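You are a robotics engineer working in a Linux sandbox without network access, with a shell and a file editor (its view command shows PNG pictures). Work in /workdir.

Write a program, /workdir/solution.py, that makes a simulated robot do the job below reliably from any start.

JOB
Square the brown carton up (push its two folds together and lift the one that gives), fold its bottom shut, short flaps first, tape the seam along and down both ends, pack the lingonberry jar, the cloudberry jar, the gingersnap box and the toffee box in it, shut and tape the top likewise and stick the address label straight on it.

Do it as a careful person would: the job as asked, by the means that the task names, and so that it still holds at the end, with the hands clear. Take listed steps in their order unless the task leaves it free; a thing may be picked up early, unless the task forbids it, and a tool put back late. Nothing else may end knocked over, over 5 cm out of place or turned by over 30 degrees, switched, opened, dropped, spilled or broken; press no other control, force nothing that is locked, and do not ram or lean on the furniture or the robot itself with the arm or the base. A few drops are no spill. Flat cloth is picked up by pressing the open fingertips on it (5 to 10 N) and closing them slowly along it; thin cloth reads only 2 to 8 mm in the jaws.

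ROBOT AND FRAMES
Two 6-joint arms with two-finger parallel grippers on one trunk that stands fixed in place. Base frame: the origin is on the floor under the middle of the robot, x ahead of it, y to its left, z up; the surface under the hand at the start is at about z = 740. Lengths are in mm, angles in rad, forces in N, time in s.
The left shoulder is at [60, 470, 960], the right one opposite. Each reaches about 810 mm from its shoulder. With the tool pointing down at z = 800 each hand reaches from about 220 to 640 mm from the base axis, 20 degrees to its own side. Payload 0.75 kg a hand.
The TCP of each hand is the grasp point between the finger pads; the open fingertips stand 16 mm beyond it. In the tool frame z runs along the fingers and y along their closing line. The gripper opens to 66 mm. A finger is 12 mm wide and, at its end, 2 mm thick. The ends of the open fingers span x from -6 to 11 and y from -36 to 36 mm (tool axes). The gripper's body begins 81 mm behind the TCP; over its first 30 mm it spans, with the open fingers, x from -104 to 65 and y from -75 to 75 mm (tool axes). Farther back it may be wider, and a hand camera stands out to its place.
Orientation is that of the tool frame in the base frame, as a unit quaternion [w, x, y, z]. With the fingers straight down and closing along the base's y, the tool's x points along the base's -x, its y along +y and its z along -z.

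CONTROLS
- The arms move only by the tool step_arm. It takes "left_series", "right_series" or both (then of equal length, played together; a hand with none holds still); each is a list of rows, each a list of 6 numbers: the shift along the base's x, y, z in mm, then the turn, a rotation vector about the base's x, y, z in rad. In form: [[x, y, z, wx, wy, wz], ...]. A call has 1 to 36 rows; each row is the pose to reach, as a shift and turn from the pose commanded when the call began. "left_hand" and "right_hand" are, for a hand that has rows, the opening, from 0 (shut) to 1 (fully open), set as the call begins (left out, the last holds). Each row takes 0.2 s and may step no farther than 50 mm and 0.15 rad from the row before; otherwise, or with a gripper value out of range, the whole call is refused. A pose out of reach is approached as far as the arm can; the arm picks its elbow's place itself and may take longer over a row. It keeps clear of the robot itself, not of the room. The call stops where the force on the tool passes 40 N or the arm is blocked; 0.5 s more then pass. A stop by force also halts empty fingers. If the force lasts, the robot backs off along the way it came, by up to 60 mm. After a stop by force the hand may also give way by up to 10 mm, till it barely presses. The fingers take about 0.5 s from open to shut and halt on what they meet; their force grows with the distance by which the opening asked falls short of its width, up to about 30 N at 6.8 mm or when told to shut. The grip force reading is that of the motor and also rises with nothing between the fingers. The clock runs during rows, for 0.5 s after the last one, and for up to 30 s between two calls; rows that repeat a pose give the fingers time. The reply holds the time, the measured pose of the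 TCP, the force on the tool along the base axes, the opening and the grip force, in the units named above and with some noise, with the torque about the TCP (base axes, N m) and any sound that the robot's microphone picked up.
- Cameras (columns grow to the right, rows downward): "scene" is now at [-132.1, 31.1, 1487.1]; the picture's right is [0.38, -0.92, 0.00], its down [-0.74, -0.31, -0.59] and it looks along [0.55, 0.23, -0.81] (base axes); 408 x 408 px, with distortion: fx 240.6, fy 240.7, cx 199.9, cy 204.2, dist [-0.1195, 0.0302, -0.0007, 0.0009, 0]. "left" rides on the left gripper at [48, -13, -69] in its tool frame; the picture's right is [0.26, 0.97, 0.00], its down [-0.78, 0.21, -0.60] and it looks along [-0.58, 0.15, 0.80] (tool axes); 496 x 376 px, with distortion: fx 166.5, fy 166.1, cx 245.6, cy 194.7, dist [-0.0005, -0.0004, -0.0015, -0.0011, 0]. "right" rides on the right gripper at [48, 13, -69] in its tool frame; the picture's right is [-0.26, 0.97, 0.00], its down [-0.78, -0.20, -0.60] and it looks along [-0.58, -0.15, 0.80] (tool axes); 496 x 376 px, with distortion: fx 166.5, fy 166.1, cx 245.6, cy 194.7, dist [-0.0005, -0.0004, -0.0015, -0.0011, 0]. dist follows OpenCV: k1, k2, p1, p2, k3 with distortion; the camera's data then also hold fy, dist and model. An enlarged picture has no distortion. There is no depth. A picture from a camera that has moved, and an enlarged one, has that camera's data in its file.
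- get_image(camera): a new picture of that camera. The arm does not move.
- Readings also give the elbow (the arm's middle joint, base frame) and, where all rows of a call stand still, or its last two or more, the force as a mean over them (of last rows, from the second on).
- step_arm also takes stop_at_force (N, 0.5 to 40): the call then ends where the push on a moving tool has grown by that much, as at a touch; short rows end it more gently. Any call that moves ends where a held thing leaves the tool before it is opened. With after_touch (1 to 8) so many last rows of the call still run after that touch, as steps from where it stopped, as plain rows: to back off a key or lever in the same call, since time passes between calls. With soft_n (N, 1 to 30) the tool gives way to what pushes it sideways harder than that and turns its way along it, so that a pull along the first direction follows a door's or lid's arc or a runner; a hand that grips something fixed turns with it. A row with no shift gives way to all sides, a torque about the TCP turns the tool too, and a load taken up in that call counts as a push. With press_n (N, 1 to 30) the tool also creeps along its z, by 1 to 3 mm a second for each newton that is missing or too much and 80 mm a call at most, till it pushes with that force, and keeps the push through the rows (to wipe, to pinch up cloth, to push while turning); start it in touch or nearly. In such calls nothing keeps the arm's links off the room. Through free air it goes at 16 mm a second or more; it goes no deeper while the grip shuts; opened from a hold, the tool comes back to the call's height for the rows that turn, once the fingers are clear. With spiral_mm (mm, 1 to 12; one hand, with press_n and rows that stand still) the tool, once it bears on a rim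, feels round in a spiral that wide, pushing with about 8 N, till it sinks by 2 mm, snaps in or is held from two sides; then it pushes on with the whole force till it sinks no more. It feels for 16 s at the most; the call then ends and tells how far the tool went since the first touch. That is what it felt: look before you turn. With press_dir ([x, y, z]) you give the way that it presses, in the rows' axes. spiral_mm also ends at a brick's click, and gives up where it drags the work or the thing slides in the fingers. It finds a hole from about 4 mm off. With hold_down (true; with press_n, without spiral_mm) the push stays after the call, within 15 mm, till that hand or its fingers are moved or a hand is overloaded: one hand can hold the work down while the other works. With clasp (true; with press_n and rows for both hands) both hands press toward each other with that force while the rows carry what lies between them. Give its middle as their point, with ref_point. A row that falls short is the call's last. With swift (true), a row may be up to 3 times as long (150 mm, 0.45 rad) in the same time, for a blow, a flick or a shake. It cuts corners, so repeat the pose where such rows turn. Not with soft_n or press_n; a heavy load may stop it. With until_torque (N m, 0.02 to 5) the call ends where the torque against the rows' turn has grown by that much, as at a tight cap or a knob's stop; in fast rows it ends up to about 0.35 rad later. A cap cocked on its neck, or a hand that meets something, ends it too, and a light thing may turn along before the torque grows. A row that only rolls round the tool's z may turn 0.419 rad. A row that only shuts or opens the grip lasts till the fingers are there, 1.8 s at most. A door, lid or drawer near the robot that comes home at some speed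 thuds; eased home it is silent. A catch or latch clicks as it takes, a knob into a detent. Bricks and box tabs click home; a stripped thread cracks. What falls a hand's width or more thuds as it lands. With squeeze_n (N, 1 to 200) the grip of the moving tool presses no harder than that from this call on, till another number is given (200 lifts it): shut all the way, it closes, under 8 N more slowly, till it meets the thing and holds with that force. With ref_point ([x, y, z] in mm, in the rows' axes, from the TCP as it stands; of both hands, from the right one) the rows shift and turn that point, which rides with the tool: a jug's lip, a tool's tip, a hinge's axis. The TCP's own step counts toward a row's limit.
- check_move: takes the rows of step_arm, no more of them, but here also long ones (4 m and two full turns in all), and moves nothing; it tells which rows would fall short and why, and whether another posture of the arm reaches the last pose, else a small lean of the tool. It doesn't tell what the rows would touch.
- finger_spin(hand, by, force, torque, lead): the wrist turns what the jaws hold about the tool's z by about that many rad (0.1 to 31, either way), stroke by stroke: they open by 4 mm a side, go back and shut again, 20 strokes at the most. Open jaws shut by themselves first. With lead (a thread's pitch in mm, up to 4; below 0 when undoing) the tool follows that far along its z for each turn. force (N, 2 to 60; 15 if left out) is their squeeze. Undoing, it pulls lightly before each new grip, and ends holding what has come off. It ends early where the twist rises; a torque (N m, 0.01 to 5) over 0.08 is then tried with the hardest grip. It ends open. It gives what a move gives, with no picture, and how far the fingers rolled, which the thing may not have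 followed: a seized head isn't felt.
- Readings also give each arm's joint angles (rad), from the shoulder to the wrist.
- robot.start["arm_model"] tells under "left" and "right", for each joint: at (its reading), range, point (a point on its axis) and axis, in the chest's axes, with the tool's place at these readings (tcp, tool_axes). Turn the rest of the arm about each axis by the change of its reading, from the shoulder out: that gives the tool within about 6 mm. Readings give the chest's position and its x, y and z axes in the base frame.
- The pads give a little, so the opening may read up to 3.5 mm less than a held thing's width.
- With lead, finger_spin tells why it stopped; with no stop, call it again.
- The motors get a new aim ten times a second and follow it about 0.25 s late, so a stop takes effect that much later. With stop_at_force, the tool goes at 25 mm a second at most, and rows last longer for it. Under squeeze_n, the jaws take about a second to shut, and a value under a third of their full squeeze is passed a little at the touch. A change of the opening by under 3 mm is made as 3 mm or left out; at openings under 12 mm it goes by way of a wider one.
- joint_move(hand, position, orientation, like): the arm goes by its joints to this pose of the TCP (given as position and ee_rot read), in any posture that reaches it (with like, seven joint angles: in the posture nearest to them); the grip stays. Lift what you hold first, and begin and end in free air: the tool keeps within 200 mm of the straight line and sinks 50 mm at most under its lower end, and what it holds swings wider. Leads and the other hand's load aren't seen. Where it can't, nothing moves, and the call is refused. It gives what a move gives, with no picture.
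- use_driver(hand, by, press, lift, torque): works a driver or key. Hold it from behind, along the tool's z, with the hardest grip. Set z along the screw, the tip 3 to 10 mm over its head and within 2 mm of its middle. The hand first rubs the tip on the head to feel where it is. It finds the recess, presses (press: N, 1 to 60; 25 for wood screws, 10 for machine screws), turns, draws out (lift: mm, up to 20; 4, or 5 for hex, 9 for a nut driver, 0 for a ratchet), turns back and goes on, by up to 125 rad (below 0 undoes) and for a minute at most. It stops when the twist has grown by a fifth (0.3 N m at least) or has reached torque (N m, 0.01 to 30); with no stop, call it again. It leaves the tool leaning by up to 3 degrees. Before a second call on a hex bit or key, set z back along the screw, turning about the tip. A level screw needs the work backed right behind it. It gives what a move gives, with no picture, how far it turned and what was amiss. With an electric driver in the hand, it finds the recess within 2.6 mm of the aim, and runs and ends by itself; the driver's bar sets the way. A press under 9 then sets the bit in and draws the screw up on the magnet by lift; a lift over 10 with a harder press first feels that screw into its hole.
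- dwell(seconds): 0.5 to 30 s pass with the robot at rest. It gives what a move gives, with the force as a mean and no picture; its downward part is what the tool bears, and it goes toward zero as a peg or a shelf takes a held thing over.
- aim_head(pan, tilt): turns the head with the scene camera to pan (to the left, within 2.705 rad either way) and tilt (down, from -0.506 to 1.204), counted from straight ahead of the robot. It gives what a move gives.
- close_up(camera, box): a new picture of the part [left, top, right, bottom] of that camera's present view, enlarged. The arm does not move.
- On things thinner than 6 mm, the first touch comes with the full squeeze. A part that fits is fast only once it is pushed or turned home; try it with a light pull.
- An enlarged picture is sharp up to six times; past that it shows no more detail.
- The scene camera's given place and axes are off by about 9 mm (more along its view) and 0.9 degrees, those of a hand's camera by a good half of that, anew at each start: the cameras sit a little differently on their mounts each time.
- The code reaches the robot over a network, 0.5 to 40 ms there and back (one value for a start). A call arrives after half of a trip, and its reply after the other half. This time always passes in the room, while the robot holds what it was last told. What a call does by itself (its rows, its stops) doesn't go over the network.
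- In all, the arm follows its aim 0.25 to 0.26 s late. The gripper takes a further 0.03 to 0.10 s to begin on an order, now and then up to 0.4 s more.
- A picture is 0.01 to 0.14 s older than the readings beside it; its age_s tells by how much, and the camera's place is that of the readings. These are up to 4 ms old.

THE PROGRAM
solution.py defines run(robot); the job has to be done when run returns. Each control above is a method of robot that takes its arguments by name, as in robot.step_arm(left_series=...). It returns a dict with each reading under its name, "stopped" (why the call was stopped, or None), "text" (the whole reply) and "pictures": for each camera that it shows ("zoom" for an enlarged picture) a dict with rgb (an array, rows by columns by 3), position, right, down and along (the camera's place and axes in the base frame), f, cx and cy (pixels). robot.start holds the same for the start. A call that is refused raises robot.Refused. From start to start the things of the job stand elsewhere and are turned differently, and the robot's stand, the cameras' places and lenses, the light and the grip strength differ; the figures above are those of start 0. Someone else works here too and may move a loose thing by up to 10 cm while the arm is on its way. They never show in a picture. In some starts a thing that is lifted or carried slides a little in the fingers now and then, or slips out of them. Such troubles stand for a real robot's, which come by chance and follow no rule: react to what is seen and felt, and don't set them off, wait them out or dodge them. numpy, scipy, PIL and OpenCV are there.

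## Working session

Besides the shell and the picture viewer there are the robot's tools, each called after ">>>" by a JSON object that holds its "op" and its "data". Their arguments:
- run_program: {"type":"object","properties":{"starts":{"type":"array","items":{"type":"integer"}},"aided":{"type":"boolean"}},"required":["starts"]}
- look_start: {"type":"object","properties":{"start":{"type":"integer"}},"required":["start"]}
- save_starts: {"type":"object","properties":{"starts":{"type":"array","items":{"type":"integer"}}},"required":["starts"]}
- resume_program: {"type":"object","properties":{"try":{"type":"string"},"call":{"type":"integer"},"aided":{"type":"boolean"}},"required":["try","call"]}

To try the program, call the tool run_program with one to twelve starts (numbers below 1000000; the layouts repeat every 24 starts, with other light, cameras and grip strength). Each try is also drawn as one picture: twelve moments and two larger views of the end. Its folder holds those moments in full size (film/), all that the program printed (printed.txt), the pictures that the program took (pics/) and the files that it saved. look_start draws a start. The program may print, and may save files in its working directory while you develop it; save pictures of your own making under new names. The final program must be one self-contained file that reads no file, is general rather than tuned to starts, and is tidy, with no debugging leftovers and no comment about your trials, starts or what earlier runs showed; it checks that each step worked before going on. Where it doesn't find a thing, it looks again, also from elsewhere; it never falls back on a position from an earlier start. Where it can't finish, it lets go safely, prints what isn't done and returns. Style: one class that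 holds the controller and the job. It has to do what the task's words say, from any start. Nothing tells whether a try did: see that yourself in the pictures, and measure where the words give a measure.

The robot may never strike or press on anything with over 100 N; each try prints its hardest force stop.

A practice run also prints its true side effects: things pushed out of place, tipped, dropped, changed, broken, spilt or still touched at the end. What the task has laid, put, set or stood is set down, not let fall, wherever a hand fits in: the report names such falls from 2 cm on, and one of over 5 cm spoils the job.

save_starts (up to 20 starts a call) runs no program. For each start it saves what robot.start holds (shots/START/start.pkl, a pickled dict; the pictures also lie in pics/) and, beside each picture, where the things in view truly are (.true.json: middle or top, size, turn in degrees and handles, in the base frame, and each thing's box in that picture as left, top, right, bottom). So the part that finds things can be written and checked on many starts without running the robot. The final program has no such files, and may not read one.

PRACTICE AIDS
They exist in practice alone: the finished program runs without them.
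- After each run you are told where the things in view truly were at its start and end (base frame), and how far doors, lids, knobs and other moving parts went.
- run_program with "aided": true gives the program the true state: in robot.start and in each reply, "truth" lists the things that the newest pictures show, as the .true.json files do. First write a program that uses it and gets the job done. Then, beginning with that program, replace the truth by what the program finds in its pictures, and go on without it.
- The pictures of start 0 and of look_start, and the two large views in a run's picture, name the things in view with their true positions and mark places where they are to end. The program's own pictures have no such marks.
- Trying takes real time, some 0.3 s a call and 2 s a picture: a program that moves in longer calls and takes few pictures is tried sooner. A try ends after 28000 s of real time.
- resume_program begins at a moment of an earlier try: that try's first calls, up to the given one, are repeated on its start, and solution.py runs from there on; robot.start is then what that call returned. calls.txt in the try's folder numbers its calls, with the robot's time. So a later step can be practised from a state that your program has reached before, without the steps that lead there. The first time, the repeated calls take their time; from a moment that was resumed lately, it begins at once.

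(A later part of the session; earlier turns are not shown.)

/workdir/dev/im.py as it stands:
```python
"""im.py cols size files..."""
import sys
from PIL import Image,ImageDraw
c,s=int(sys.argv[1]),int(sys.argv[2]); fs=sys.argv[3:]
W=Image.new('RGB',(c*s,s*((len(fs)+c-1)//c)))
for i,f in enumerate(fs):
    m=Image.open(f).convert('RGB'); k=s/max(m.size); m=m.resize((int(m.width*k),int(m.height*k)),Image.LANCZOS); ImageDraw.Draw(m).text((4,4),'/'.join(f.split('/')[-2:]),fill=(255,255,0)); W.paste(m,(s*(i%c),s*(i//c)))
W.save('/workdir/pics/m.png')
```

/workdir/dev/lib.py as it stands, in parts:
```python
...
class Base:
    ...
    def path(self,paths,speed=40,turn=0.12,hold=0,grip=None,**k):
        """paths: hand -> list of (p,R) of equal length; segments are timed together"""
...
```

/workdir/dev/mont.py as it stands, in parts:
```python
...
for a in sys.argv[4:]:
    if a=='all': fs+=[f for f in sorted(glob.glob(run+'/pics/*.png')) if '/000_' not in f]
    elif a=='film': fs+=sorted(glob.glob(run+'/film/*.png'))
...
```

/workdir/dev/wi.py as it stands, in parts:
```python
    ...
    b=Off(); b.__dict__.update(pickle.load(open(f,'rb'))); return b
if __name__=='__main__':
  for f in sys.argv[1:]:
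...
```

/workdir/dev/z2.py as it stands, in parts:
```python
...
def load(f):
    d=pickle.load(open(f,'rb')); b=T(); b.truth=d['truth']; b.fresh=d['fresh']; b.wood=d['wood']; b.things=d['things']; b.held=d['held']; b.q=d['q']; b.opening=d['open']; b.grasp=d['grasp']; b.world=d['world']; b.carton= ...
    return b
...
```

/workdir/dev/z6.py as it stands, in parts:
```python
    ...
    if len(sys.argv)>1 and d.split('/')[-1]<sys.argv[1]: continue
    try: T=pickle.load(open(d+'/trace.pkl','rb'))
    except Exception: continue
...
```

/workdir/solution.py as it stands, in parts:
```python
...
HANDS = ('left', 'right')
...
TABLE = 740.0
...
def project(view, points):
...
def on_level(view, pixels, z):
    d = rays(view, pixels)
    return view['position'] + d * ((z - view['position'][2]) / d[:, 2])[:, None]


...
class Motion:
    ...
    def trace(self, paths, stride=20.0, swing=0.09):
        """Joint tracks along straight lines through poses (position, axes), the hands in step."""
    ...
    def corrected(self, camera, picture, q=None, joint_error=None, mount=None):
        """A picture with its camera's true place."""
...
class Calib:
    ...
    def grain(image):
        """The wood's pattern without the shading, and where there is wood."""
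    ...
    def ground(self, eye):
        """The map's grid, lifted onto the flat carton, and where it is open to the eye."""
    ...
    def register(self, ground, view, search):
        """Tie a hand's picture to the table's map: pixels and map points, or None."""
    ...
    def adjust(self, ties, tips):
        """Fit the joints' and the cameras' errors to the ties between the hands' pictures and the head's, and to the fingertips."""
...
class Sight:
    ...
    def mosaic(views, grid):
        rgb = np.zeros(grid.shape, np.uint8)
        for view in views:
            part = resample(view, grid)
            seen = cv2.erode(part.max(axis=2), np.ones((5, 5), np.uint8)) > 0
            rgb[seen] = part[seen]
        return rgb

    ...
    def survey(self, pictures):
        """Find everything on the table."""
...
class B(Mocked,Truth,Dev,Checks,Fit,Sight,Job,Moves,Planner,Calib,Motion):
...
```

```bash
cd /workdir/dev; cat c2_cal.py; cat ../runs/118_start184/printed.txt | cut -c1-200 | head -40; ls ../runs/118_start184 ../runs/118_start184/pics | head -60
```

```text
class Calib:
    # ----------------------------------------------------------- calibration

    @staticmethod
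    def grain(image):
        """The wood's pattern without the shading, and where there is wood."""
        f = image.astype(np.float32) + 4
        wood = (f[..., 0] > 1.08 * f[..., 1]) & (f[..., 1] > 1.05 * f[..., 2]) & (f[..., 0] > 35)
        wood = cv2.erode(wood.astype(np.uint8), np.ones((5, 5), np.uint8)).astype(np.float32)
        level = np.log(f[..., 1] + f[..., 2]) * wood
        fine, coarse = (cv2.GaussianBlur(level, (0, 0), s) / (cv2.GaussianBlur(wood, (0, 0), s) + 1e-4) for s in (1, 6))
        return np.clip(fine - coarse, -0.1, 0.1) * wood, wood

    def ground(self, eye):
        """The map's grid, lifted onto the flat carton, and where it is open to the eye."""
        grid = self.map_grid()
        x, y, _ = np.moveaxis((grid - self.carton['floor'][0]) @ self.carton['floor'][1], 2, 0)
        outside = np.maximum(np.abs(x - 70) - 170, np.abs(y) - 121)
        grid[..., 2] += np.where(outside < 0, np.interp(x, (-100, 40), (7, 12.5)), 0)
        covered = hidden(eye, grid[::4, ::4].reshape(-1, 3), self.obstacles('carton')).reshape(grid[::4, ::4].shape[:2])
        return grid, (np.abs(outside) > 8) & ~np.kron(covered, np.ones((4, 4), bool))[:grid.shape[0], :grid.shape[1]]

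    def match_grain(self, ground, view, search):
        """Places of the map that the hand's picture shows, and the places where the head saw the same."""
        grid, usable, reference = ground
        pattern, wood = self.grain(resample(view, grid))
        half, pairs = 14, []
        edge = half + search
        for v, u in itertools.product(*[range(edge, size - edge, 12) for size in self.MAP_SIZE]):
            patch = np.s_[v - half:v + half + 1, u - half:u + half + 1]
            away = grid[v, u] - view['position']
            if math.hypot(away[0], away[1]) > -1.8 * away[2] or wood[patch].mean() < 0.95 or not usable[patch].all():
                continue
            score = cv2.matchTemplate(reference[v - edge:v + edge + 1, u - edge:u + edge + 1], pattern[patch], cv2.TM_CCOEFF_NORMED)
            _, best, _, (i, j) = cv2.minMaxLoc(score)
            if best < 0.55 or not (0 < i < 2 * search and 0 < j < 2 * search):
                continue
            bend_u, bend_v = 2 * best - score[j, i - 1] - score[j, i + 1], 2 * best - score[j - 1, i] - score[j + 1, i]
            if min(bend_u, bend_v) > 0.01:
                pairs.append((u, v, u + i - search + (score[j, i + 1] - score[j, i - 1]) / (2 * bend_u),
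                              v + j - search + (score[j + 1, i] - score[j - 1, i]) / (2 * bend_v)))
        return np.array(pairs, np.float32).reshape(-1, 2, 2)

    def register(self, ground, view, search):
        """Tie a hand's picture to the table's map: pixels and map points, or None."""
        x = np.zeros(6)
        for reach in (search, 8, 4):
            current = displaced(view, view['position'] + x[:3], turn(x[3:]))
            pairs = self.match_grain(ground, current, reach)
            if len(pairs) < 12:
                return None
            shown, points = np.moveaxis(cv2.remap(ground[0].astype(np.float32), pairs, None, cv2.INTER_LINEAR), 1, 0)
            pixels, good = project(current, shown), np.ones(len(pairs), bool)
            if reach == search:
                good = cv2.estimateAffine2D(pairs[:, 0].copy(), pairs[:, 1].copy(), ransacReprojThreshold=3)[1][:, 0] > 0

            def misses(x, keep):
                return project(displaced(view, view['position'] + x[:3], turn(x[3:])), points[keep]) - pixels[keep]

            x = least_squares(lambda x: np.r_[misses(x, good).ravel(), x[:3] / 30, x[3:] / 0.1], x, loss='cauchy',
                              f_scale=0.6, x_scale=[1, 1, 1, 0.004, 0.004, 0.004]).x
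        good = np.linalg.norm(misses(x, slice(None)), axis=1) < 1.0
        if good.sum() < max(14, 0.5 * len(good)):
            return None
        keep = np.flatnonzero(good)[np.linspace(0, good.sum() - 1, min(30, good.sum())).astype(int)]
        return pixels[keep], points[keep]

    @staticmethod
    def find_fingertips(hand, pictures):
        """The pixels of the two open fingers' ends. The fingers are what stays dark in all of a hand's pictures."""
        light = np.sort([np.log(p['rgb'].sum(axis=2) + np.float32(30)) for p in pictures], axis=0)[-2].astype(np.float32)
        light = cv2.resize(light[:, ::-SIDE[hand]][100:250, 120:350], None, fx=3, fy=3, interpolation=cv2.INTER_CUBIC)
        light = np.minimum(light, np.percentile(light, 12) + 0.9)
        light = light - cv2.GaussianBlur(light, (0, 0), 7)
        ends = []
        for first, wedge in ((0, ((-78, -2), (0, -8), (0, 8), (-67, 130))), (345, ((108, 60), (3.4, -6.1), (-3.4, 6.1), (8, 104)))):
            shape = cv2.fillPoly(np.ones((1080, 1080), np.float32), [((np.array(wedge) + 20) * 27).astype(np.int32)], 0)
            shape = cv2.resize(shape, (120, 120), interpolation=cv2.INTER_AREA)
            shape = cv2.GaussianBlur(shape, (0, 0), 1.5) - cv2.GaussianBlur(shape, (0, 0), 7)
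            i, j = cv2.minMaxLoc(cv2.matchTemplate(light[:, first:first + 345], shape, cv2.TM_CCOEFF_NORMED))[3]
            u = 119.5 + (first + i + 60) / 3
            ends.append((u if hand == 'left' else pictures[0]['rgb'].shape[1] - 1 - u, 99.5 + (j + 60) / 3))
        return np.array(ends[::-SIDE[hand]])

    def adjust(self, ties, tips):
        """Fit the joints' and the cameras' errors to the ties between the hands' pictures and the head's, and to the fingertips."""
        spread = np.r_[7, 7, 14, [0.011] * 3, *[np.r_[0.015, 0.005, 0.005, [0.045] * 3, 4.5, 4.5, 5.5, [0.007] * 3]] * 2]

        def misses(x):
            scene, views = self.corrected('scene', self.overview, mount=x[:6]), {}
            out = [x / spread]
            for hand, picture, q, pixels, scene_pixels, levels in ties:
                own = x[6:18] if hand == 'left' else x[18:]
                views[hand] = self.corrected(hand, picture, q, own[:6], own[6:]), forward(hand, q + own[:6])
                out.append((project(views[hand][0], on_level(scene, scene_pixels, levels)) - pixels).ravel() / 2)
            for hand in tips.keys() & views.keys():
                view, (position, axes) = views[hand]
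                out.append((project(view, position + np.array([(4.7, y, 16.5) for y in (-33.5, 33.5)]) @ axes.T) - tips[hand]).ravel())
            return np.concatenate(out)

        first = np.r_[self.mount_error['scene'], *[np.r_[self.joint_error[h], self.mount_error[h]] for h in HANDS]]
        fit = least_squares(misses, first, loss='soft_l1', x_scale=spread)
        self.mount_error['scene'] = fit.x[:6]
        for hand, own in zip(HANDS, (fit.x[6:18], fit.x[18:])):
            self.aim[hand] = self.aim[hand] + own[:6] - self.joint_error[hand]
            self.joint_error[hand], self.mount_error[hand] = own[:6], own[6:]

    def calibrate(self, pictures):
        """The hands' cameras look, from several postures, at the wood that the head's pictures show."""
        grid, usable = self.ground(self.overview['position'])
        ground = grid, usable, self.grain(self.mosaic(pictures[1:], grid))[0]
        ties, taken = [], {h: [] for h in HANDS}
        postures = ((420, 440, 960, 0, 85, 0), (430, 330, 940, 50, 60, 10), (400, 400, 930, 30, 70, 95),
                    (330, 190, 940, 85, 65, 60), (400, 170, 930, 65, 50, -20), (470, 300, 920, 20, 55, -85),
                    (500, 450, 900, -20, 65, -60), (380, 330, 910, 80, 95, 0), (420, 260, 930, 95, 35, 100))
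        for x, y, z, heading, dip, roll in postures:
            goals = {h: self.posture(h, (vec(x, -s * y, z), tool(s * heading, dip, -s * roll))) for h, s in SIDE.items()}
            goals = {h: q for h, q in goals.items() if self.clearance(h, [q], self.obstacles())[0] > 30}
            self.travel(goals)
            for hand in goals:
                taken[hand].append(self.picture(hand))
                guess = self.corrected(hand, taken[hand][-1])
                below = np.r_[guess['position'][:2], TABLE]
                guess['position'] += on_level(self.overview, project(self.corrected('scene', self.overview), below), TABLE)[0] - below
                found = self.register(ground, guess, 20 if any(t[0] == hand for t in ties) else 40)
                if found is not None:
                    ties.append((hand, taken[hand][-1], self.read_joints(hand), found[0], project(self.overview, found[1]), found[1][:, 2]))
            if ties:
                self.adjust(ties, {})
        if min(sum(t[0] == h for t in ties) for h in HANDS) < 3:
            raise Failed('the hands could not be calibrated on the table')
        self.adjust(ties, {h: self.find_fingertips(h, taken[h]) for h in HANDS})
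        self.wood.update({h: self.wood_colour([p['rgb'] for p in taken[h]]) for h in HANDS})

    def get_ready(self):
        self.park(*HANDS)
        self.call('aim_head', pan=0.0, tilt=0.85)
        self.overview = self.picture('scene')
        pictures = self.table_pictures()
        self.survey(pictures)
        if 'carton' not in self.things:
            self.see('carton')
        self.calibrate(pictures)
        self.park(*HANDS)
        self.things.clear()
        self.survey(self.table_pictures())
        for name in ('carton', 'gun', 'label', *ITEMS):
            if name not in self.things:
                self.see(name)
END

../runs/118_start184:
calls.txt
d037_mishap.pkl
film
film.png
log.txt
pics
printed.txt
s037_mishap.png
solution.py
trace.pkl

../runs/118_start184/pics:
000_left.json
000_left.png
000_right.json
000_right.png
000_scene.json
000_scene.png
003_scene.json
003_scene.png
004_zoom.json
004_zoom.png
005_zoom.json
005_zoom.png
006_zoom.json
006_zoom.png
007_zoom.json
007_zoom.png
010_left.json
010_left.png
011_right.json
011_right.png
013_left.json
013_left.png
014_right.json
014_right.png
017_left.json
017_left.png
018_right.json
018_right.png
020_left.json
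020_left.png
021_right.json
021_right.png
024_left.json
024_left.png
025_right.json
025_right.png
027_left.json
027_left.png
028_right.json
028_right.png
031_left.json
031_left.png
032_right.json
032_right.png
036_left.json
036_left.png
037_right.json
```

```bash
cd /workdir/dev; R=../runs/118_start184/pics; python3 im.py 4 400 $R/003_scene.png $R/004_zoom.png $R/007_zoom.png $R/010_left.png $R/011_right.png $R/013_left.png $R/014_right.png $R/017_left.png $R/018_right.png $R/020_left.png $R/021_right.png $R/025_right.png; cat ../runs/118_start184/log.txt | cut -c1-200; ls $R | tail -5; cat mock.py | head -60; cat f1.py
```

```text
Giving up: the hands could not be calibrated on the table.
Not done: square the carton up, shut and tape the bottom, pack the gingersnap box, pack the toffee box, pack the lingonberry jar, pack the cloudberry jar, shut and tape the top, stick the label on.
END
041_left.png
042_right.json
042_right.png
043_zoom.json
043_zoom.png
#!/usr/bin/env python3
"""kinematic dry run of ../solution.py: mock.py START [state.pkl]"""
import sys,pickle,json,runpy,os,io,contextlib,traceback
import numpy as np
from c0_geom import *
class Refused(Exception): pass
class Mock:
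    Refused=Refused
    def __init__(s,i,st):
        s.start=pickle.load(open(f'/workdir/shots/{i}/start.pkl','rb')); th={}
        for c in('scene','left','right'):
            for t in json.load(open(f'/workdir/shots/{i}/pics/000_{c}.true.json'))['things']: th[t['name']]=t
        import glob
        for f in glob.glob(f'/workdir/runs/*_start{96+i}/survey.pkl')[:1]: th.update({t['name']:t for t in pickle.load(open(f,'rb'))['truth'].values()})
        if 'blue tape gun' not in th and i==8: th['blue tape gun']={'name':'blue tape gun','centre':[427,-540,769],'yaw':-9,'tilt':0,'foot_top_z':[0,0],'handles':[]}
        if st and st.get('truth'): th.update({t['name']:t for t in st['truth'].values()})
        s.start['truth']=list(th.values()); s.r=dict(s.start); s.pics=s.start['pictures']; s.t=0
        s.q={h:np.delete(np.array(s.r[h+'_joint angles']),2) for h in HANDS}
        if st and 'sent' in st:
            s.q=dict(st['sent']); s.start=s.rep()
    def rep(s):
        r=dict(s.r); r['time_s']=s.t; r['text']='heard: rip'
        for h in HANDS: r[h+'_joint angles']=list(np.insert(s.q[h],2,0)); r[h+'_position']=list(forward(h,s.q[h])[0])
        for h in HANDS: r[h+'_ft_force']=[0,0,min(20,5*max(0,766-forward(h,s.q[h])[0][2]))]
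        return r
    def step_arm(s,**k):
        n=0
        for h in HANDS:
            if h+'_hand' in k: s.r[h+'_gripper_width']=66*k[h+'_hand']
            if h+'_series' not in k: continue
            p,R=forward(h,s.q[h]); n=len(k[h+'_series']); last=np.zeros(3),np.eye(3)
            for row in k[h+'_series']:
                T=turn(row[3:]); assert np.linalg.norm(row[:3]-last[0])<=50 and np.linalg.norm(turn_of(T@last[1].T))<=.15,'row too long'
                last=np.array(row[:3]),T
                q=min([inverse(h,p+row[:3],T@R,bd)[0] for bd in(1,-1)],key=lambda q:np.abs(q-s.q[h]).sum())
                if (q<JOINT_RANGE[:,0]).any() or (q>JOINT_RANGE[:,1]).any() or np.linalg.norm(forward(h,q)[0]-p-row[:3])>1: q=None
                if q is None: print('MOCK unreachable',h,p+row[:3],file=sys.stderr)
                else: s.q[h]=q
        s.t+=.2*n+.5
        return s.rep()
    def joint_move(s,hand,position,orientation,like): s.q[hand]=np.delete(np.array(like),2); s.t+=2; return s.rep()
    def get_image(s,camera): return {**s.rep(),'pictures':s.pics}
    def close_up(s,camera,box): return {'text':'','stopped':None,'pictures':{'zoom':s.pics[camera]}}
    def aim_head(s,pan,tilt): return s.rep()
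    def dwell(s,seconds): s.t+=seconds; return s.rep()
D='/tmp/mock/'+sys.argv[1]; os.makedirs(D,exist_ok=True)
g=runpy.run_path(os.environ.get('SOL','/workdir/solution.py')); os.chdir(D)
m=Mock(int(sys.argv[1]),pickle.load(open(g['STATE'],'rb')) if g.get('STATE') else None)
o=io.StringIO()
for k in('SAG','RUB','RUB_LOADED','GIVE'): setattr(g['B'],k,np.zeros(6))
try:
    with contextlib.redirect_stdout(o): g['run'](m)
    print(o.getvalue()[-6500:] if len(sys.argv)>2 else '','mock ok, %.0f s'%m.t)
except Exception: print(o.getvalue()[-600:]); traceback.print_exc(limit=-5)
def run(robot):
    B(robot).run()
```

View /workdir/pics/m.png

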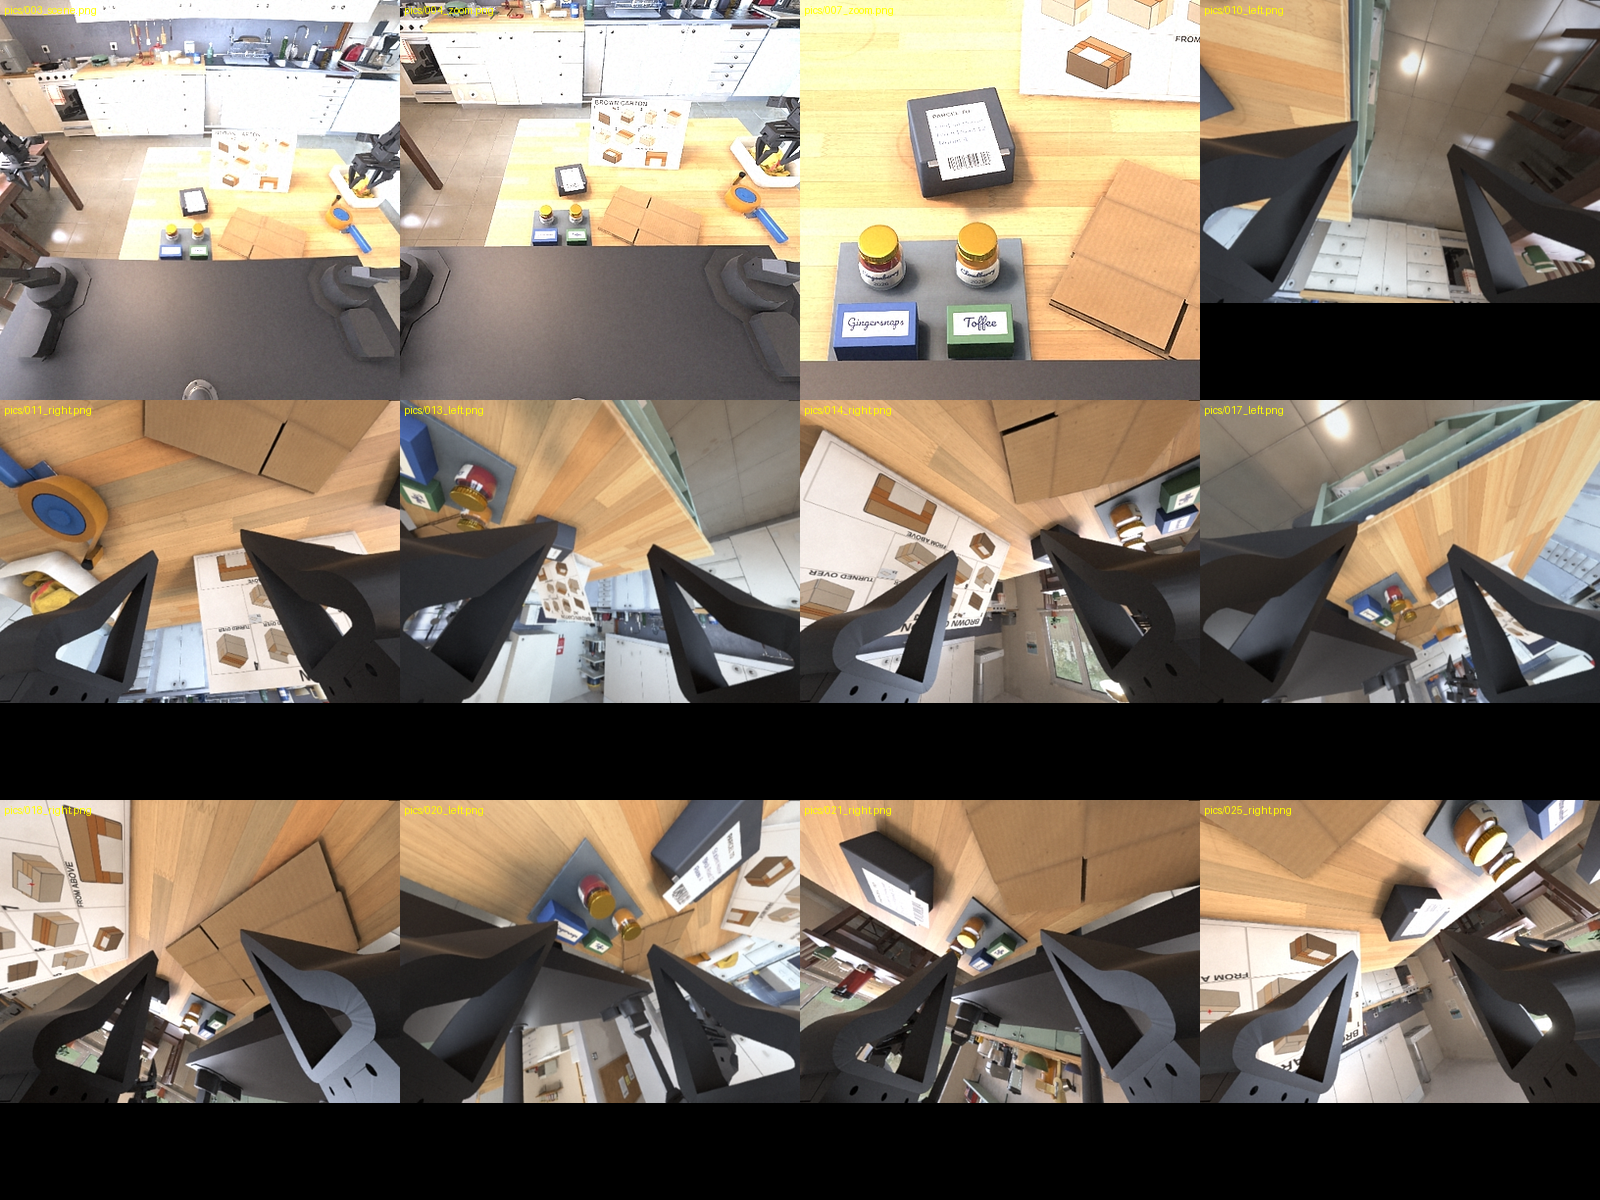

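```bash
cd /workdir/dev; cat c6_see.py | head -230; cat ../runs/118_start184/pics/010_left.json | head -c 900; echo; head -12 ../runs/118_start184/calls.txt | cut -c1-150
```

```text
# Colours as logarithms beside the table's wood: lightness, red over green and green over blue, and how far they may stray.
HUES = {'card': ((-0.12, -0.01, -0.03), (0.35, 0.06, 0.12)), 'blue': ((-0.35, -0.58, -0.74), (0.5, 0.22, 0.25)),
        'green': ((-0.25, -0.5, -0.12), (0.5, 0.15, 0.2)), 'gold': ((-0.15, 0.03, 0.57), (0.6, 0.1, 0.25), (0.2, -0.17, 0.2), (0.3, 0.08, 0.25)),
        'white': ((0.58, -0.24, -0.32), (0.3, 0.12, 0.18)), 'dark': ((-0.35, -0.28, -0.39), (0.35, 0.1, 0.14)),
        'tape': ((-0.38, 0.18, 0.42), (0.45, 0.1, 0.22))}
# The height of each thing's frame above the table, and the turns in which it is sought.
THINGS = {'carton': (0, -90, 50), 'gun': (GUN_HEIGHT, 0, 60), 'label': (75, -90, 50), 'leaflet': (0, -90, 40), 'tub': (0, 0, 30),
          **{name: (8 + SIZES[name][2] / 2, 0, 90 * ('box' in name)) for name in ITEMS}, 'board': (4, 0, 90)}
BULK = {'gun': GUN, 'label': [block((-60, -35, -75), (60, 85, 0)), block((-38, -57, -2), (38, 0, 0))],
        'leaflet': placed((np.zeros(3), rx(-15)), [block((-215, 0, 0), (215, 20, 280))]),
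        'tub': [block((-135, -85, 0), (135, 85, 85))], 'board': [block((-110, -85, -4), (110, 85, 4))]}


def polyline(*corners, step=12.0):
    """Points along edges, each with the edge's direction."""
    lines = []
    for a, b in zip(np.array(corners, float), np.array(corners[1:], float)):
        count = math.ceil(np.linalg.norm(b - a) / step)
        lines += [np.r_[a + (b - a) * (k + 0.5) / count, unit(b - a)] for k in range(count)]
    return np.array(lines)


def rectangle(x0, y0, x1, y1, z, step=12.0):
    return polyline((x0, y0, z), (x1, y0, z), (x1, y1, z), (x0, y1, z), (x0, y0, z), step=step)


def circle(x, y, z, radius, count=20):
    return np.array([(x + radius * cos(a), y + radius * sin(a), z, -sin(a), cos(a), 0) for a in np.arange(count) * 360 / count])


def box_edges(box, step):
    middle, axes, (x, y, z) = box
    edges = np.concatenate([rectangle(-x, -y, x, y, -z, step), rectangle(-x, -y, x, y, z, step)]
                           + [polyline((u, v, -z), (u, v, z), step=step) for u in (-x, x) for v in (-y, y)])
    return moved((middle, axes), edges)


def moved(frame, edges):
    return np.hstack([frame[0] + edges[:, :3] @ frame[1].T, edges[:, 3:] @ frame[1].T])


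def hidden(eye, points, boxes):
    """Which points lie behind boxes, seen from the eye."""
    behind = np.zeros(len(points), bool)
    for middle, axes, half in boxes:
        start, way = (eye - middle) @ axes, (points - eye) @ axes + 1e-9
        a, b = (-half - start) / way, (half - start) / way
        enter, leave = np.minimum(a, b).max(axis=1), np.minimum(np.maximum(a, b).min(axis=1), 1)
        behind |= (leave - np.maximum(enter, 0)) * np.linalg.norm(way, axis=1) > 1.0
    return behind


def marks_of(name):
    """How a thing looks from above, in its own frame: its edges, and spots by their hue."""
    if 'jar' in name:
        return circle(0, 0, 33, 21.7), {'gold': np.r_[circle(0, 0, 33, 16, 8), circle(0, 0, 33, 6, 3)]}
    if 'box' in name:
        x, y, z = SIZES[name] / 2
        return (np.r_[rectangle(-x, -y, x, y, z, 9), rectangle(-0.84 * x, -0.72 * y, 0.84 * x, 0.72 * y, z, 16)],
                {'blue' if 'ginger' in name else 'green': rectangle(-0.92 * x, -0.86 * y, 0.92 * x, 0.86 * y, z, 14)})
    if name == 'board':
        return rectangle(-110, -85, 110, 85, 4, 16), {'dark': rectangle(-103, -78, 103, 78, 4, 30)}
    if name == 'label':
        return (np.r_[rectangle(-38, -57, 38, 57, 0), polyline((-60, -30, 0), (-60, 85, 0), (60, 85, 0), (60, -30, 0), step=18)],
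                {'white': rectangle(-34, -53, 34, 53, 0, 30), 'dark': polyline((-50, -25, 0), (-50, 72, 0), (50, 72, 0), (50, -25, 0), step=25)})
    if name == 'gun':
        return (np.r_[circle(40, 8.5, 25, 54), circle(40, 8.5, 26, 35), polyline((-150, -29, 15), (-20, -29, 15)), polyline((-150, -7, 15), (-20, -7, 15))],
                {'tape': circle(40, 8.5, 25, 45, 10), 'blue': np.r_[circle(40, 8.5, 26, 24, 6), polyline((-150, -18, 18), (-20, -18, 18), step=15)]})
    if name == 'leaflet':
        back = rx(75)
        return (moved((np.zeros(3), back), polyline((-210, 120, 0), (-210, 0, 0), (210, 0, 0), (210, 120, 0), step=20)),
                {'white': moved((np.zeros(3), back), polyline((-190, 110, 0), (-190, 22, 0), (190, 22, 0), (190, 110, 0), step=30))})
    if name == 'tub':
        return rectangle(-130, -80, 130, 80, 66, 20), {'white': polyline((120, 80, 40), (-130, 80, 40), (-130, -70, 40), step=25)}
    slots = [polyline((x, s * 55, 12), (x, s * 120, 12), step=9) for x in (37.5, 42.5) for s in (1, -1)]
    return (np.concatenate([polyline((40, 119, 12), (-98, 119, 7), (-98, -119, 7), (40, -119, 12), (238, -119, 12), (238, 119, 12), (40, 119, 12), step=16), *slots]),
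            {'card': np.r_[rectangle(-85, -105, 225, 105, 10, 60), rectangle(-30, -25, 170, 25, 10, 70)]})


class Sight:
    MAP_ORIGIN, MAP_STEP, MAP_SIZE = vec(900, 720, TABLE), 1.5, (510, 1120)

    # ----------------------------------------------------------------- sight

    def prepared(self, view, camera='scene'):
        """A view without distortion, with its colours beside the wood's and with the directions of its edges."""
        rgb = view['rgb']
        if 'dist' in view:
            matrix = np.array([[view['f'], 0, view['cx']], [0, view['fy'], view['cy']], [0, 0, 1]])
            rgb = cv2.undistort(rgb, matrix, np.array(view['dist'], float))
        colours = ((np.log(rgb + np.float32(10)) - self.wood[camera]) @ np.array([[1 / 3, 1, 0], [1 / 3, -1, 1], [1 / 3, 0, -1]])).astype(np.float32)
        smooth = cv2.GaussianBlur(colours, (0, 0), 0.9)
        gx, gy = (cv2.Sobel(smooth, -1, *order) * np.float32((1, 1.6, 1)) / 8 for order in ((1, 0), (0, 1)))
        xx, yy, xy = (gx * gx).sum(axis=2), (gy * gy).sum(axis=2), (gx * gy).sum(axis=2)
        edges = np.dstack([yy - xx, -2 * xy]) / (cv2.GaussianBlur(xx + yy, (0, 0), 2) + 0.02**2)[..., None]
        return {**{k: v for k, v in view.items() if k != 'dist'}, 'rgb': rgb, 'colours': smooth, 'edges': edges / 2, 'layers': {}}

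    @staticmethod
    def layer(view, name, blur):
        """The view's edges, or its likeness to a hue, blurred by so many pixels."""
        blur = 1.4 ** round(math.log(max(blur, 0.5), 1.4))
        if (name, blur) not in view['layers']:
            if name == 'edges':
                plain = view['edges'] * math.hypot(1, blur / 1.3)
            else:
                plain = np.max([np.exp(-0.5 * (((view['colours'] - middle) / spread)**2).sum(axis=2))
                                for middle, spread in np.reshape(np.float32(HUES[name]), (-1, 2, 3))], axis=0)
            view['layers'][name, blur] = cv2.GaussianBlur(plain, (0, 0), blur)
        return view['layers'][name, blur]

    def likeness(self, view, marks, origins, axes, coarse=0.0):
        """How well marks that are placed at each of the frames fit the view: about 1 at best, and 0 by chance."""
        camera = np.array([view['f'] * view['right'] + view['cx'] * view['along'],
                           view.get('fy', view['f']) * view['down'] + view['cy'] * view['along'], view['along']])
        turned, shift = (camera @ axes).astype(np.float32), ((origins - view['position']) @ camera.T).astype(np.float32)[..., None]
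        blur = 0.45 * coarse * view['f'] / np.median(shift[:, 2])

        def read(name, points, blur):
            u, v, w = np.moveaxis(turned @ points[:, :3].T.astype(np.float32) + shift, 1, 0)
            w = np.maximum(w, 1)
            u, v = u / w, v / w
            return u, v, cv2.remap(self.layer(view, name, blur), u, v, cv2.INTER_LINEAR)

        edges, spots = marks
        u, v, seen = read('edges', edges, blur)
        du, dv, dw = np.moveaxis(turned @ edges[:, 3:].T.astype(np.float32), 1, 0)
        du, dv = du - u * dw, dv - v * dw
        score = np.clip((seen[..., 0] * (du * du - dv * dv) + seen[..., 1] * 2 * du * dv) / (du * du + dv * dv + 1e-6), -0.2, 1).mean(axis=1)
        if not spots:
            return score
        return 0.5 * score + 0.5 * np.mean([read(hue, points, blur / 3)[2].mean(axis=1) for hue, points in spots.items()], axis=0)

    def align(self, sights, frame, reach, swing):
        """Shift a frame in its plane by up to `reach` and turn it by up to `swing` degrees, till the marks of each
        (view, marks) fit best: the score and the frame."""
        radius = max(np.linalg.norm(marks[0][:, :2], axis=1).max() for _, marks in sights)
        step = min(np.clip(radius / 9, 6, 16), max(np.max(reach) / 8, 3))
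        steps = vec(step, step, math.degrees(step / radius) * (swing > 0))
        limits = np.r_[np.broadcast_to(reach, 2), swing]
        moves = np.stack(np.meshgrid(*[np.linspace(-m, m, 1 + 2 * math.ceil(m / max(s, 1e-6))) for m, s in zip(limits, steps)]), -1).reshape(-1, 3)
        around = np.array(list(itertools.product((-1, 0, 1), repeat=3)))
        for keep in (150, 60, 25, 10, 4, 2, 1):
            scores = np.concatenate([np.mean([self.likeness(view, marks, frame[0] + part[:, :2] @ frame[1][:, :2].T, frame[1] @ rz(part[:, 2]), steps[0])
                                              for view, marks in sights], axis=0) for part in np.array_split(moves, 1 + len(moves) // 4000)])
            best = np.argsort(-scores)[:keep]
            score, move = scores[best[0]], moves[best[0]]
            steps = steps / 2
            moves = np.unique((moves[best, None] + around * steps).reshape(-1, 3).round(3), axis=0)
        return float(score), within(frame, (vec(*move[:2], 0), rz(move[2])))

    def map_grid(self):
        v, u = np.mgrid[:self.MAP_SIZE[0], :self.MAP_SIZE[1]]
        return self.MAP_ORIGIN - self.MAP_STEP * np.dstack([v, u, 0 * u])

    @staticmethod
    def mosaic(views, grid):
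        rgb = np.zeros(grid.shape, np.uint8)
        for view in views:
            part = resample(view, grid)
            seen = cv2.erode(part.max(axis=2), np.ones((5, 5), np.uint8)) > 0
            rgb[seen] = part[seen]
        return rgb

    def chart(self, views):
        """Pictures that were taken from one place, put together as the view of a camera that looks straight down."""
        eye = views[0]['position']
        row, column, height = (self.MAP_ORIGIN - eye) / self.MAP_STEP
        return {'rgb': self.mosaic(views, self.map_grid()), 'position': eye, 'right': vec(0, -1, 0), 'down': vec(-1, 0, 0),
                'along': -UP, 'f': -height, 'cx': column, 'cy': row}

    def wood_colour(self, pictures):
        return np.median(np.log(np.concatenate([rgb[self.grain(rgb)[1] > 0] for rgb in pictures]) + np.float32(10)), axis=0)

    def zoom(self, point, width):
        """An enlarged picture from the head, of so many mm round a point."""
        view = self.corrected('scene', self.overview)
        half = min(200, width / 2 * view['f'] / np.linalg.norm(point - view['position']))
        u, v = np.clip(project(view, point)[0], half + 1, view['rgb'].shape[0] - 1 - half)
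        return self.enlarged('scene', (u - half, v - half, u + half, v + half))

    def table_pictures(self):
        return [self.zoom(vec(440, y, TABLE), width) for y, width in ((-100, 1500), (-450, 560), (370, 540), (-40, 500))]

    def locate(self, view, name):
        """The score and frame of a thing, wherever it is on the table; a jar isn't sought where the other one stands."""
        height, yaw, swing = THINGS[name]
        if name == ITEMS[3] and ITEMS[2] in self.things:
            u, v = project(view, self.things[ITEMS[2]][0] + 33 * UP)[0].astype(int)
            view = {**view, 'colours': cv2.circle(view['colours'].copy(), (u, v), 25, (0, 0, 0), -1), 'layers': {}}
        middle, reach = vec(500, -130), (730, 300) if yaw else (300, 730)
        if name in ITEMS[2:] + ('board',) and self.things.keys() & ITEMS:
            middle, reach = np.mean([self.things[n][0][:2] for n in self.things.keys() & ITEMS], axis=0), 30 if name == 'board' else 230
        return self.align([(view, marks_of(name))], (vec(*middle, TABLE + height), rz(yaw)), reach, swing)

    def find_table_edge(self, view):
        """Nothing may be set down nearer than where the wood begins, if that is in sight."""
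        wooden = (np.abs(view['colours'][:, 200:800, 1:]) < (0.1, 0.15)).all(axis=2).mean(axis=1) > 0.3
        edge = self.MAP_ORIGIN[0] - self.MAP_STEP * np.flatnonzero(np.convolve(wooden, np.ones(21), 'same') > 10.5)[-1]
        self.world['gap'] = [block((0, -900, 0), (edge, 900, TABLE + 2))] if edge > 235 else []

    def set_thing(self, name, frame):
        self.things[name] = frame
        if name == 'carton':
            self.set_carton(lying_carton(*frame[0][:2], yaw_of(frame), 2.0))
        else:
            self.world[name] = item_boxes(name, frame) if name in ITEMS else placed(frame, BULK[name])

    def survey(self, pictures):
        """Find everything on the table."""
        view = self.chart([self.corrected('scene', p) for p in pictures])
        self.wood.setdefault('scene', self.wood_colour([view['rgb'][150:430, 150:900]]))
        view = self.prepared(view)
        self.find_table_edge(view)
        for name in THINGS:
            score, frame = self.locate(view, name)
            self.note(name, score, frame)
            if score > (0.2 if name == 'board' else 0.4):
                self.set_thing(name, frame)
{"position": [364.9, 426.3, 1023.4], "right": [-0.2562, 0.9666, -0.0089], "down": [0.7273, 0.1989, 0.6569], "along": [0.6368, 0.1618, -0.7539], "f": 166.5, "cx": 245.6, "cy": 194.7, "fy": 166.1, "dist": [-0.0005, -0.0004, -0.0015, -0.0011, 0], "model": "radial", "age_s": 0.033}
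1 3.4 s step_arm
2 4.5 s aim_head
3 4.5 s get_image
4 4.5 s close_up
5 4.5 s close_up
6 4.5 s close_up
7 4.6 s close_up
8 10.3 s step_arm
9 10.3 s get_image
10 10.5 s get_image
11 13.7 s step_arm
12 13.7 s get_image
```

```bash
cd /workdir/dev; cat c1_motion.py; sed -n 230,300p c6_see.py
```

```text
class Motion:
    SAG = vec(0, -3.9, -1.8, -12, -3, 0) / 1000           # rad for each N m of the arm's weight
    RUB = vec(2.4, 9.0, 8.3, 2.8, 4.1, 3.1) / 1000        # rad that a joint trails its command
    GIVE = vec(5.5, 4.2, 2.6, 11, 9, 60) / 1000           # rad for each N m of a load
    RUB_LOADED = vec(0, 1.5, 0, 0, 0, 0) / 1000           # and more for each N m

    def init_motion(self, robot):
        self.robot = robot
        self.reading = robot.start
        self.joint_error = {h: np.zeros(6) for h in HANDS}
        self.mount_error = {c: np.zeros(6) for c in HANDS + ('scene',)}
        self.aim, self.sent, self.slack, self.trim = {}, {}, {}, {}
        self.grasp = None
        self.push = {}
        self.opening = {h: 66.0 for h in HANDS}
        self.held = {h: [] for h in HANDS}
        self.world, self.things, self.wood = {'board': []}, {}, {}
        for hand in HANDS:
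            self.restart(hand)
            self.resync(hand)

    # ------------------------------------------------------------------ arms

    def call(self, name, **arguments):
        reply = getattr(self.robot, name)(**arguments)
        if 'left_position' in reply:
            self.reading = reply
        return reply

    def heard(self):
        return ' '.join(line for line in self.reading['text'].splitlines() if line.startswith('heard'))

    def read_joints(self, hand):
        return np.delete(np.array(self.reading[hand + '_joint angles'], float), 2)

    def joints(self, hand):
        return self.read_joints(hand) + self.joint_error[hand]

    def pose(self, hand):
        return forward(hand, self.joints(hand))

    def aimed(self, hand):
        return forward(hand, self.aim[hand])

    def width(self, hand):
        return self.reading[hand + '_gripper_width']

    def restart(self, hand):
        """Take the arm's present pose as the commanded one."""
        self.aim[hand] = self.joints(hand)
        self.sent[hand] = self.read_joints(hand)
        self.slack[hand] = np.zeros(6)
        self.trim[hand] = np.zeros(6)

    def resync(self, hand):
        """In free air: reckon the commanded pose anew from the reading."""
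        self.aim[hand] = self.joints(hand)
        self.trim[hand] = np.zeros(6)
        self.sent[hand] = self.order(hand, self.aim[hand])

    def order(self, hand, q):
        """The joint command that brings the soft, rubbing joints to the true angles q."""
        self.slack[hand] = np.clip(self.slack[hand] + (q - self.aim[hand]) / 0.002, -1, 1)
        self.trim[hand] = self.trim[hand] * np.exp(-np.abs(q - self.aim[hand]) / 0.08)
        self.aim[hand] = q
        weight = arm_weight(hand, q)
        order = q - self.joint_error[hand] + self.SAG * weight + self.trim[hand]
        if hand == 'right' and self.grasp is not None:
            order = order + self.GIVE * joint_torques(*joint_axes(hand, q), within(forward(hand, q), self.grasp)[0], 4.0 * UP)
        if hand in self.push:
            order = order + self.GIVE * joint_torques(*joint_axes(hand, q), *within(forward(hand, q), self.push[hand]))
        return order + self.slack[hand] * (self.RUB + self.RUB_LOADED * np.abs(weight))

    def send(self, orders, grips=None, **options):
        """Play lists of joint commands; says whether the arms went through without a stop."""
        hands = list(orders)
        self.opening.update(grips or {})
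        last = {h: self.sent[h] for h in hands}
        rows = []
        for step in zip(*orders.values()):
            step = dict(zip(hands, step))
            parts = max(self.row_count(h, last[h], step[h]) for h in hands)
            rows += [{h: last[h] + (step[h] - last[h]) * (k + 1) / parts for h in hands} for k in range(parts)]
            last = step
        while rows:
            series = {h: [] for h in hands}
            begin = {h: forward(h, self.sent[h]) for h in hands}
            count = 0
            for row in rows[:36]:
                poses = {h: forward(h, row[h]) for h in hands}
                turns = {h: turn_of(poses[h][1] @ begin[h][1].T) for h in hands}
                if max(np.linalg.norm(t) for t in turns.values()) > 2.8:
                    break
                for h in hands:
                    series[h].append([float(v) for v in (*(poses[h][0] - begin[h][0]), *turns[h])])
                count += 1
            arguments = {h + '_series': series[h] for h in hands}
            arguments.update({h + '_hand': float(np.clip(w / 66.0, 0, 1)) for h, w in (grips or {}).items()})
            if self.call('step_arm', **arguments, **options)['stopped']:
                for h in hands:
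                    self.restart(h)
                return False
            self.sent.update(rows[count - 1])
            rows = rows[count:]
            if any(f'{h} hand out of reach' in self.reading['text'] and np.abs(self.sent[h] - self.read_joints(h)).max() > 0.1 for h in hands):
                for h in hands:
                    self.resync(h)
                return False
        return True

    @staticmethod
    def row_count(hand, q0, q1):
        p, r = forward(hand, np.linspace(q0, q1, 7))
        turns = turn_of(r[1:] @ np.swapaxes(r[:-1], 1, 2))
        return max(1, math.ceil(6 * max(np.linalg.norm(np.diff(p, axis=0), axis=1).max() / 46,
                                        np.linalg.norm(turns, axis=1).max() / 0.138)))

    def play(self, tracks, grips=None, rest=0, **options):
        """Play lists of true joint angles, one list a hand; the shorter list waits at its end."""
        length = max(len(t) for t in tracks.values()) + rest
        return self.send({h: [self.order(h, t[min(i, len(t) - 1)]) for i in range(length)] for h, t in tracks.items()}, grips, **options)

    def leap(self, hand, goals):
        """Go by the joints, the only sure way through the straight wrist, to the first posture that the robot accepts;
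        gives its number, or None if the arm doesn't get there."""
        for k, q in enumerate(goals):
            order = self.order(hand, q)
            position, axes = forward(hand, order)
            with contextlib.suppress(self.robot.Refused):
                went = not self.call('joint_move', hand=hand, position=position.tolist(), like=np.insert(order, 2, 0).tolist(),
                                     orientation=np.roll(Rotation.from_matrix(axes).as_quat(), 1).tolist())['stopped']
                self.sent[hand] = order
                break
        else:
            went = self.send({hand: list(np.linspace(self.sent[hand], order, 9)[1:])})
        if went and np.abs(self.joints(hand) - q).max() < 0.15:
            return k
        return self.resync(hand)

    def trace(self, paths, stride=20.0, swing=0.09):
        """Joint tracks along straight lines through poses (position, axes), the hands in step."""
        tracks = {}
        for hand, poses in subdivide({h: [self.aimed(h), *p] for h, p in paths.items()}, stride, swing).items():
            track, room = inverse(hand, *poses, np.sign(self.aim[hand][4]))
            if room[1:].min() < min(-11, room[0] - 1) or np.abs(np.diff(track, axis=0)).max() > 1.2:
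                raise Failed(f'the {hand} hand cannot reach {np.round(paths[hand][-1][0])}')
            tracks[hand] = list(track[1:])
        return tracks

    def follow(self, paths, stride=20.0, swing=0.09, grips=None, **options):
        """Go along straight lines through poses. The joints' friction can feign a push, so one stop is passed over."""
        tracks = self.trace(paths, stride, swing)
        if not self.play(tracks, grips, **options):
            done = int(np.argmin(sum(np.abs(np.array(t) - self.aim[h]).sum(axis=1) for h, t in tracks.items())))
            if not self.play({h: t[done:] for h, t in tracks.items()}, grips, **options):
                raise Failed(f'the {" or the ".join(paths)} hand is held up')

    def grip(self, grips, rows=3, **options):
        return self.send({h: [self.sent[h]] * rows for h in grips}, grips, **options)

    def bear(self, forces):
        """Let the fingertips press with about these forces, which turn with the hands, from now on; None ends it."""
        for share in (1, 0.75, 0.5):
            for hand, force in forces.items():
                self.push.pop(hand, None)
                if force is not None:
                    self.push[hand] = TIP * UP, share * self.aimed(hand)[1].T @ force
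            if self.send({h: list(np.linspace(self.sent[h], self.order(h, self.aim[h]), 6)[1:]) for h in forces}):
                return

    def lag(self, hand):
        """How far the TCP is behind its aim."""
        return self.aimed(hand)[0] - self.pose(hand)[0]

    def take_in(self, hand, part):
        """In free air: put a part of the lag down to the commanded pose, which is known only by reckoning."""
        position, axes = forward(hand, self.sent[hand])
        twist = turn_of(self.pose(hand)[1] @ self.aimed(hand)[1].T)
        axes = turn(part * twist * (np.linalg.norm(twist) > 0.025)) @ axes
        self.sent[hand] = inverse(hand, position - part * self.lag(hand), axes, np.sign(self.sent[hand][4]))[0]

    def settle(self, *hands, within=1.5):
        """In free air: take out what is left between aim and reading."""
        for _ in range(2):
            orders = {}
            for h in hands:
                miss = self.aim[h] - self.joints(h)
                if np.linalg.norm(self.lag(h)) > within or np.abs(miss).max() > 0.015 * within:
                    moving = np.abs(miss) > 0.002
                    self.trim[h] = self.trim[h] + np.where(moving, 0.8 * miss, 0)
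                    self.slack[h] = np.where(moving, np.sign(miss), self.slack[h])
                    orders[h] = list(np.linspace(self.sent[h], self.order(h, self.aim[h]), 5)[1:])
            if orders:
                self.send(orders)

    # --------------------------------------------------------------- cameras

    def corrected(self, camera, picture, q=None, joint_error=None, mount=None):
        """A picture with its camera's true place."""
        mount = self.mount_error[camera] if mount is None else mount
        if camera == 'scene':
            axes = np.column_stack([picture['right'], picture['down'], picture['along']])
            return displaced(picture, picture['position'] + axes @ mount[:3], axes @ turn(mount[3:]) @ axes.T)
        q = self.read_joints(camera) if q is None else q
        joint_error = self.joint_error[camera] if joint_error is None else joint_error
        (p0, r0), (p1, r1) = forward(camera, q), forward(camera, q + joint_error)
        return displaced(picture, p1 + r1 @ (r0.T @ (picture['position'] - p0) + mount[:3]), r1 @ turn(mount[3:]) @ r0.T)

    def picture(self, camera):
        return self.call('get_image', camera=camera)['pictures'][camera]

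    def enlarged(self, camera, box):
        return self.call('close_up', camera=camera, box=[int(round(v)) for v in box])['pictures']['zoom']
```

```bash
cd /workdir/dev; cat wi.py; cat > z9.py <<'EOF'
"""offline calibration replay: z9.py RUNGLOB"""
import sys,glob,json,pickle,runpy,os,io,contextlib,time
import numpy as np, cv2
g=runpy.run_path('/workdir/solution.py'); globals().update({k:v for k,v in g.items() if not k.startswith('__')})
def pic(f):
    d=json.load(open(f[:-4]+'.json')); d={k:(np.array(v,float) if isinstance(v,list) and k!='dist' else v) for k,v in d.items()}; d['rgb']=cv2.imread(f)[...,::-1].copy(); return d
class R:
    Refused=KeyError
    start=pickle.load(open('/workdir/shots/0/start.pkl','rb'))
def replay(D):
    T=[t for t in pickle.load(open(D+'/trace.pkl','rb')) if t['name']=='get_image']
    F=sorted(f for f in glob.glob(D+'/pics/*.png') if not os.path.basename(f).startswith('000'))
    b=B(R()); b.truth={}; b.note=lambda *a:None; b.overview=pic(F[0]); pictures=[pic(f) for f in F[1:5]]
    b.survey(pictures); H=[]; T=T[1:]
    for f in F[5:]:
        if 'zoom' in f:
            if H: break
            continue
        h=f.split('_')[-1][:-4]; H.append((h,pic(f),T.pop(0)[h]['read']))
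    return b,pictures,H
if __name__=='__main__':
  for D in sorted(sum([glob.glob('/workdir/runs/'+a) for a in sys.argv[1:]],[])):
    b,pictures,H=replay(D); s=b
    grid,usable=s.ground(s.overview['position']); rgb=s.mosaic(pictures[1:],grid); ground=grid,usable,s.grain(rgb)[0]; ties=[]; out={h:'' for h in HANDS}
    m=(s.grain(rgb)[1]>0); sat=(rgb[150:430,400:900,0]>=253).mean()
    for k,(hand,p,q) in enumerate(H):
        guess=s.corrected(hand,p,q); below=np.r_[guess['position'][:2],TABLE]
        guess['position']+=on_level(s.overview,project(s.corrected('scene',s.overview),below),TABLE)[0]-below
        found=s.register(ground,guess,20 if any(t[0]==hand for t in ties) else 40)
        out[hand]+=' %2d'%(len(found[0]) if found is not None else 0)
        if found is not None: ties.append((hand,p,q,found[0],project(s.overview,found[1]),found[1][:,2]))
        if ties and (k+1==len(H) or H[k+1][0]=='left' or hand=='right'): s.adjust(ties,{})
    print(D[-12:],int(D.split('start')[1])%24,'sat %.2f wood %.2f'%(sat,m[150:430,400:900].mean()),'L',out['left'],' R',out['right'],len(b.things),flush=True)
EOF
(python3 z9.py '118_*' > /tmp/a.txt 2>&1 &) ; python3 z9.py '117_*' 2>&1 | tail -13; sleep 5; cat /tmp/a.txt
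```

```text
from wt import *
def state(f):
    b=Off(); b.__dict__.update(pickle.load(open(f,'rb'))); return b
if __name__=='__main__':
  for f in sys.argv[1:]:
    b=state(f); name=b.unpacked()[0]; c=b.carton
    sides=[x for (_,part),x in carton_panels(c).items() if part!='lower']
    print(f[8:],name,c['floor'][0][:2],round(yaw_of(c['floor'])),c['upper'].round(),[(dip,round(r[0]),relative(c['floor'],r[1])[0].round(),round(yaw_of(relative(c['floor'],r[1])))) for dip in (78,85,70,62) for r in [b.choose(b.packing_ways(name,dip),b.obstacles('carton',name)+sides,[],6,bends={'right':1},openings={'right':SIZES[name][1]+8},held={'right':[]})]])
Traceback (most recent call last):
  File "/workdir/dev/z9.py", line 23, in <module>
    b,pictures,H=replay(D); s=b
                 ~~~~~~^^^
  File "/workdir/dev/z9.py", line 19, in replay
    h=f.split('_')[-1][:-4]; H.append((h,pic(f),T.pop(0)[h]['read']))
                                                ~~~~~^^^
IndexError: pop from empty list
Traceback (most recent call last):
  File "/workdir/dev/z9.py", line 23, in <module>
    b,pictures,H=replay(D); s=b
                 ~~~~~~^^^
  File "/workdir/dev/z9.py", line 19, in replay
    h=f.split('_')[-1][:-4]; H.append((h,pic(f),T.pop(0)[h]['read']))
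                                                ~~~~~^^^
IndexError: pop from empty list
```

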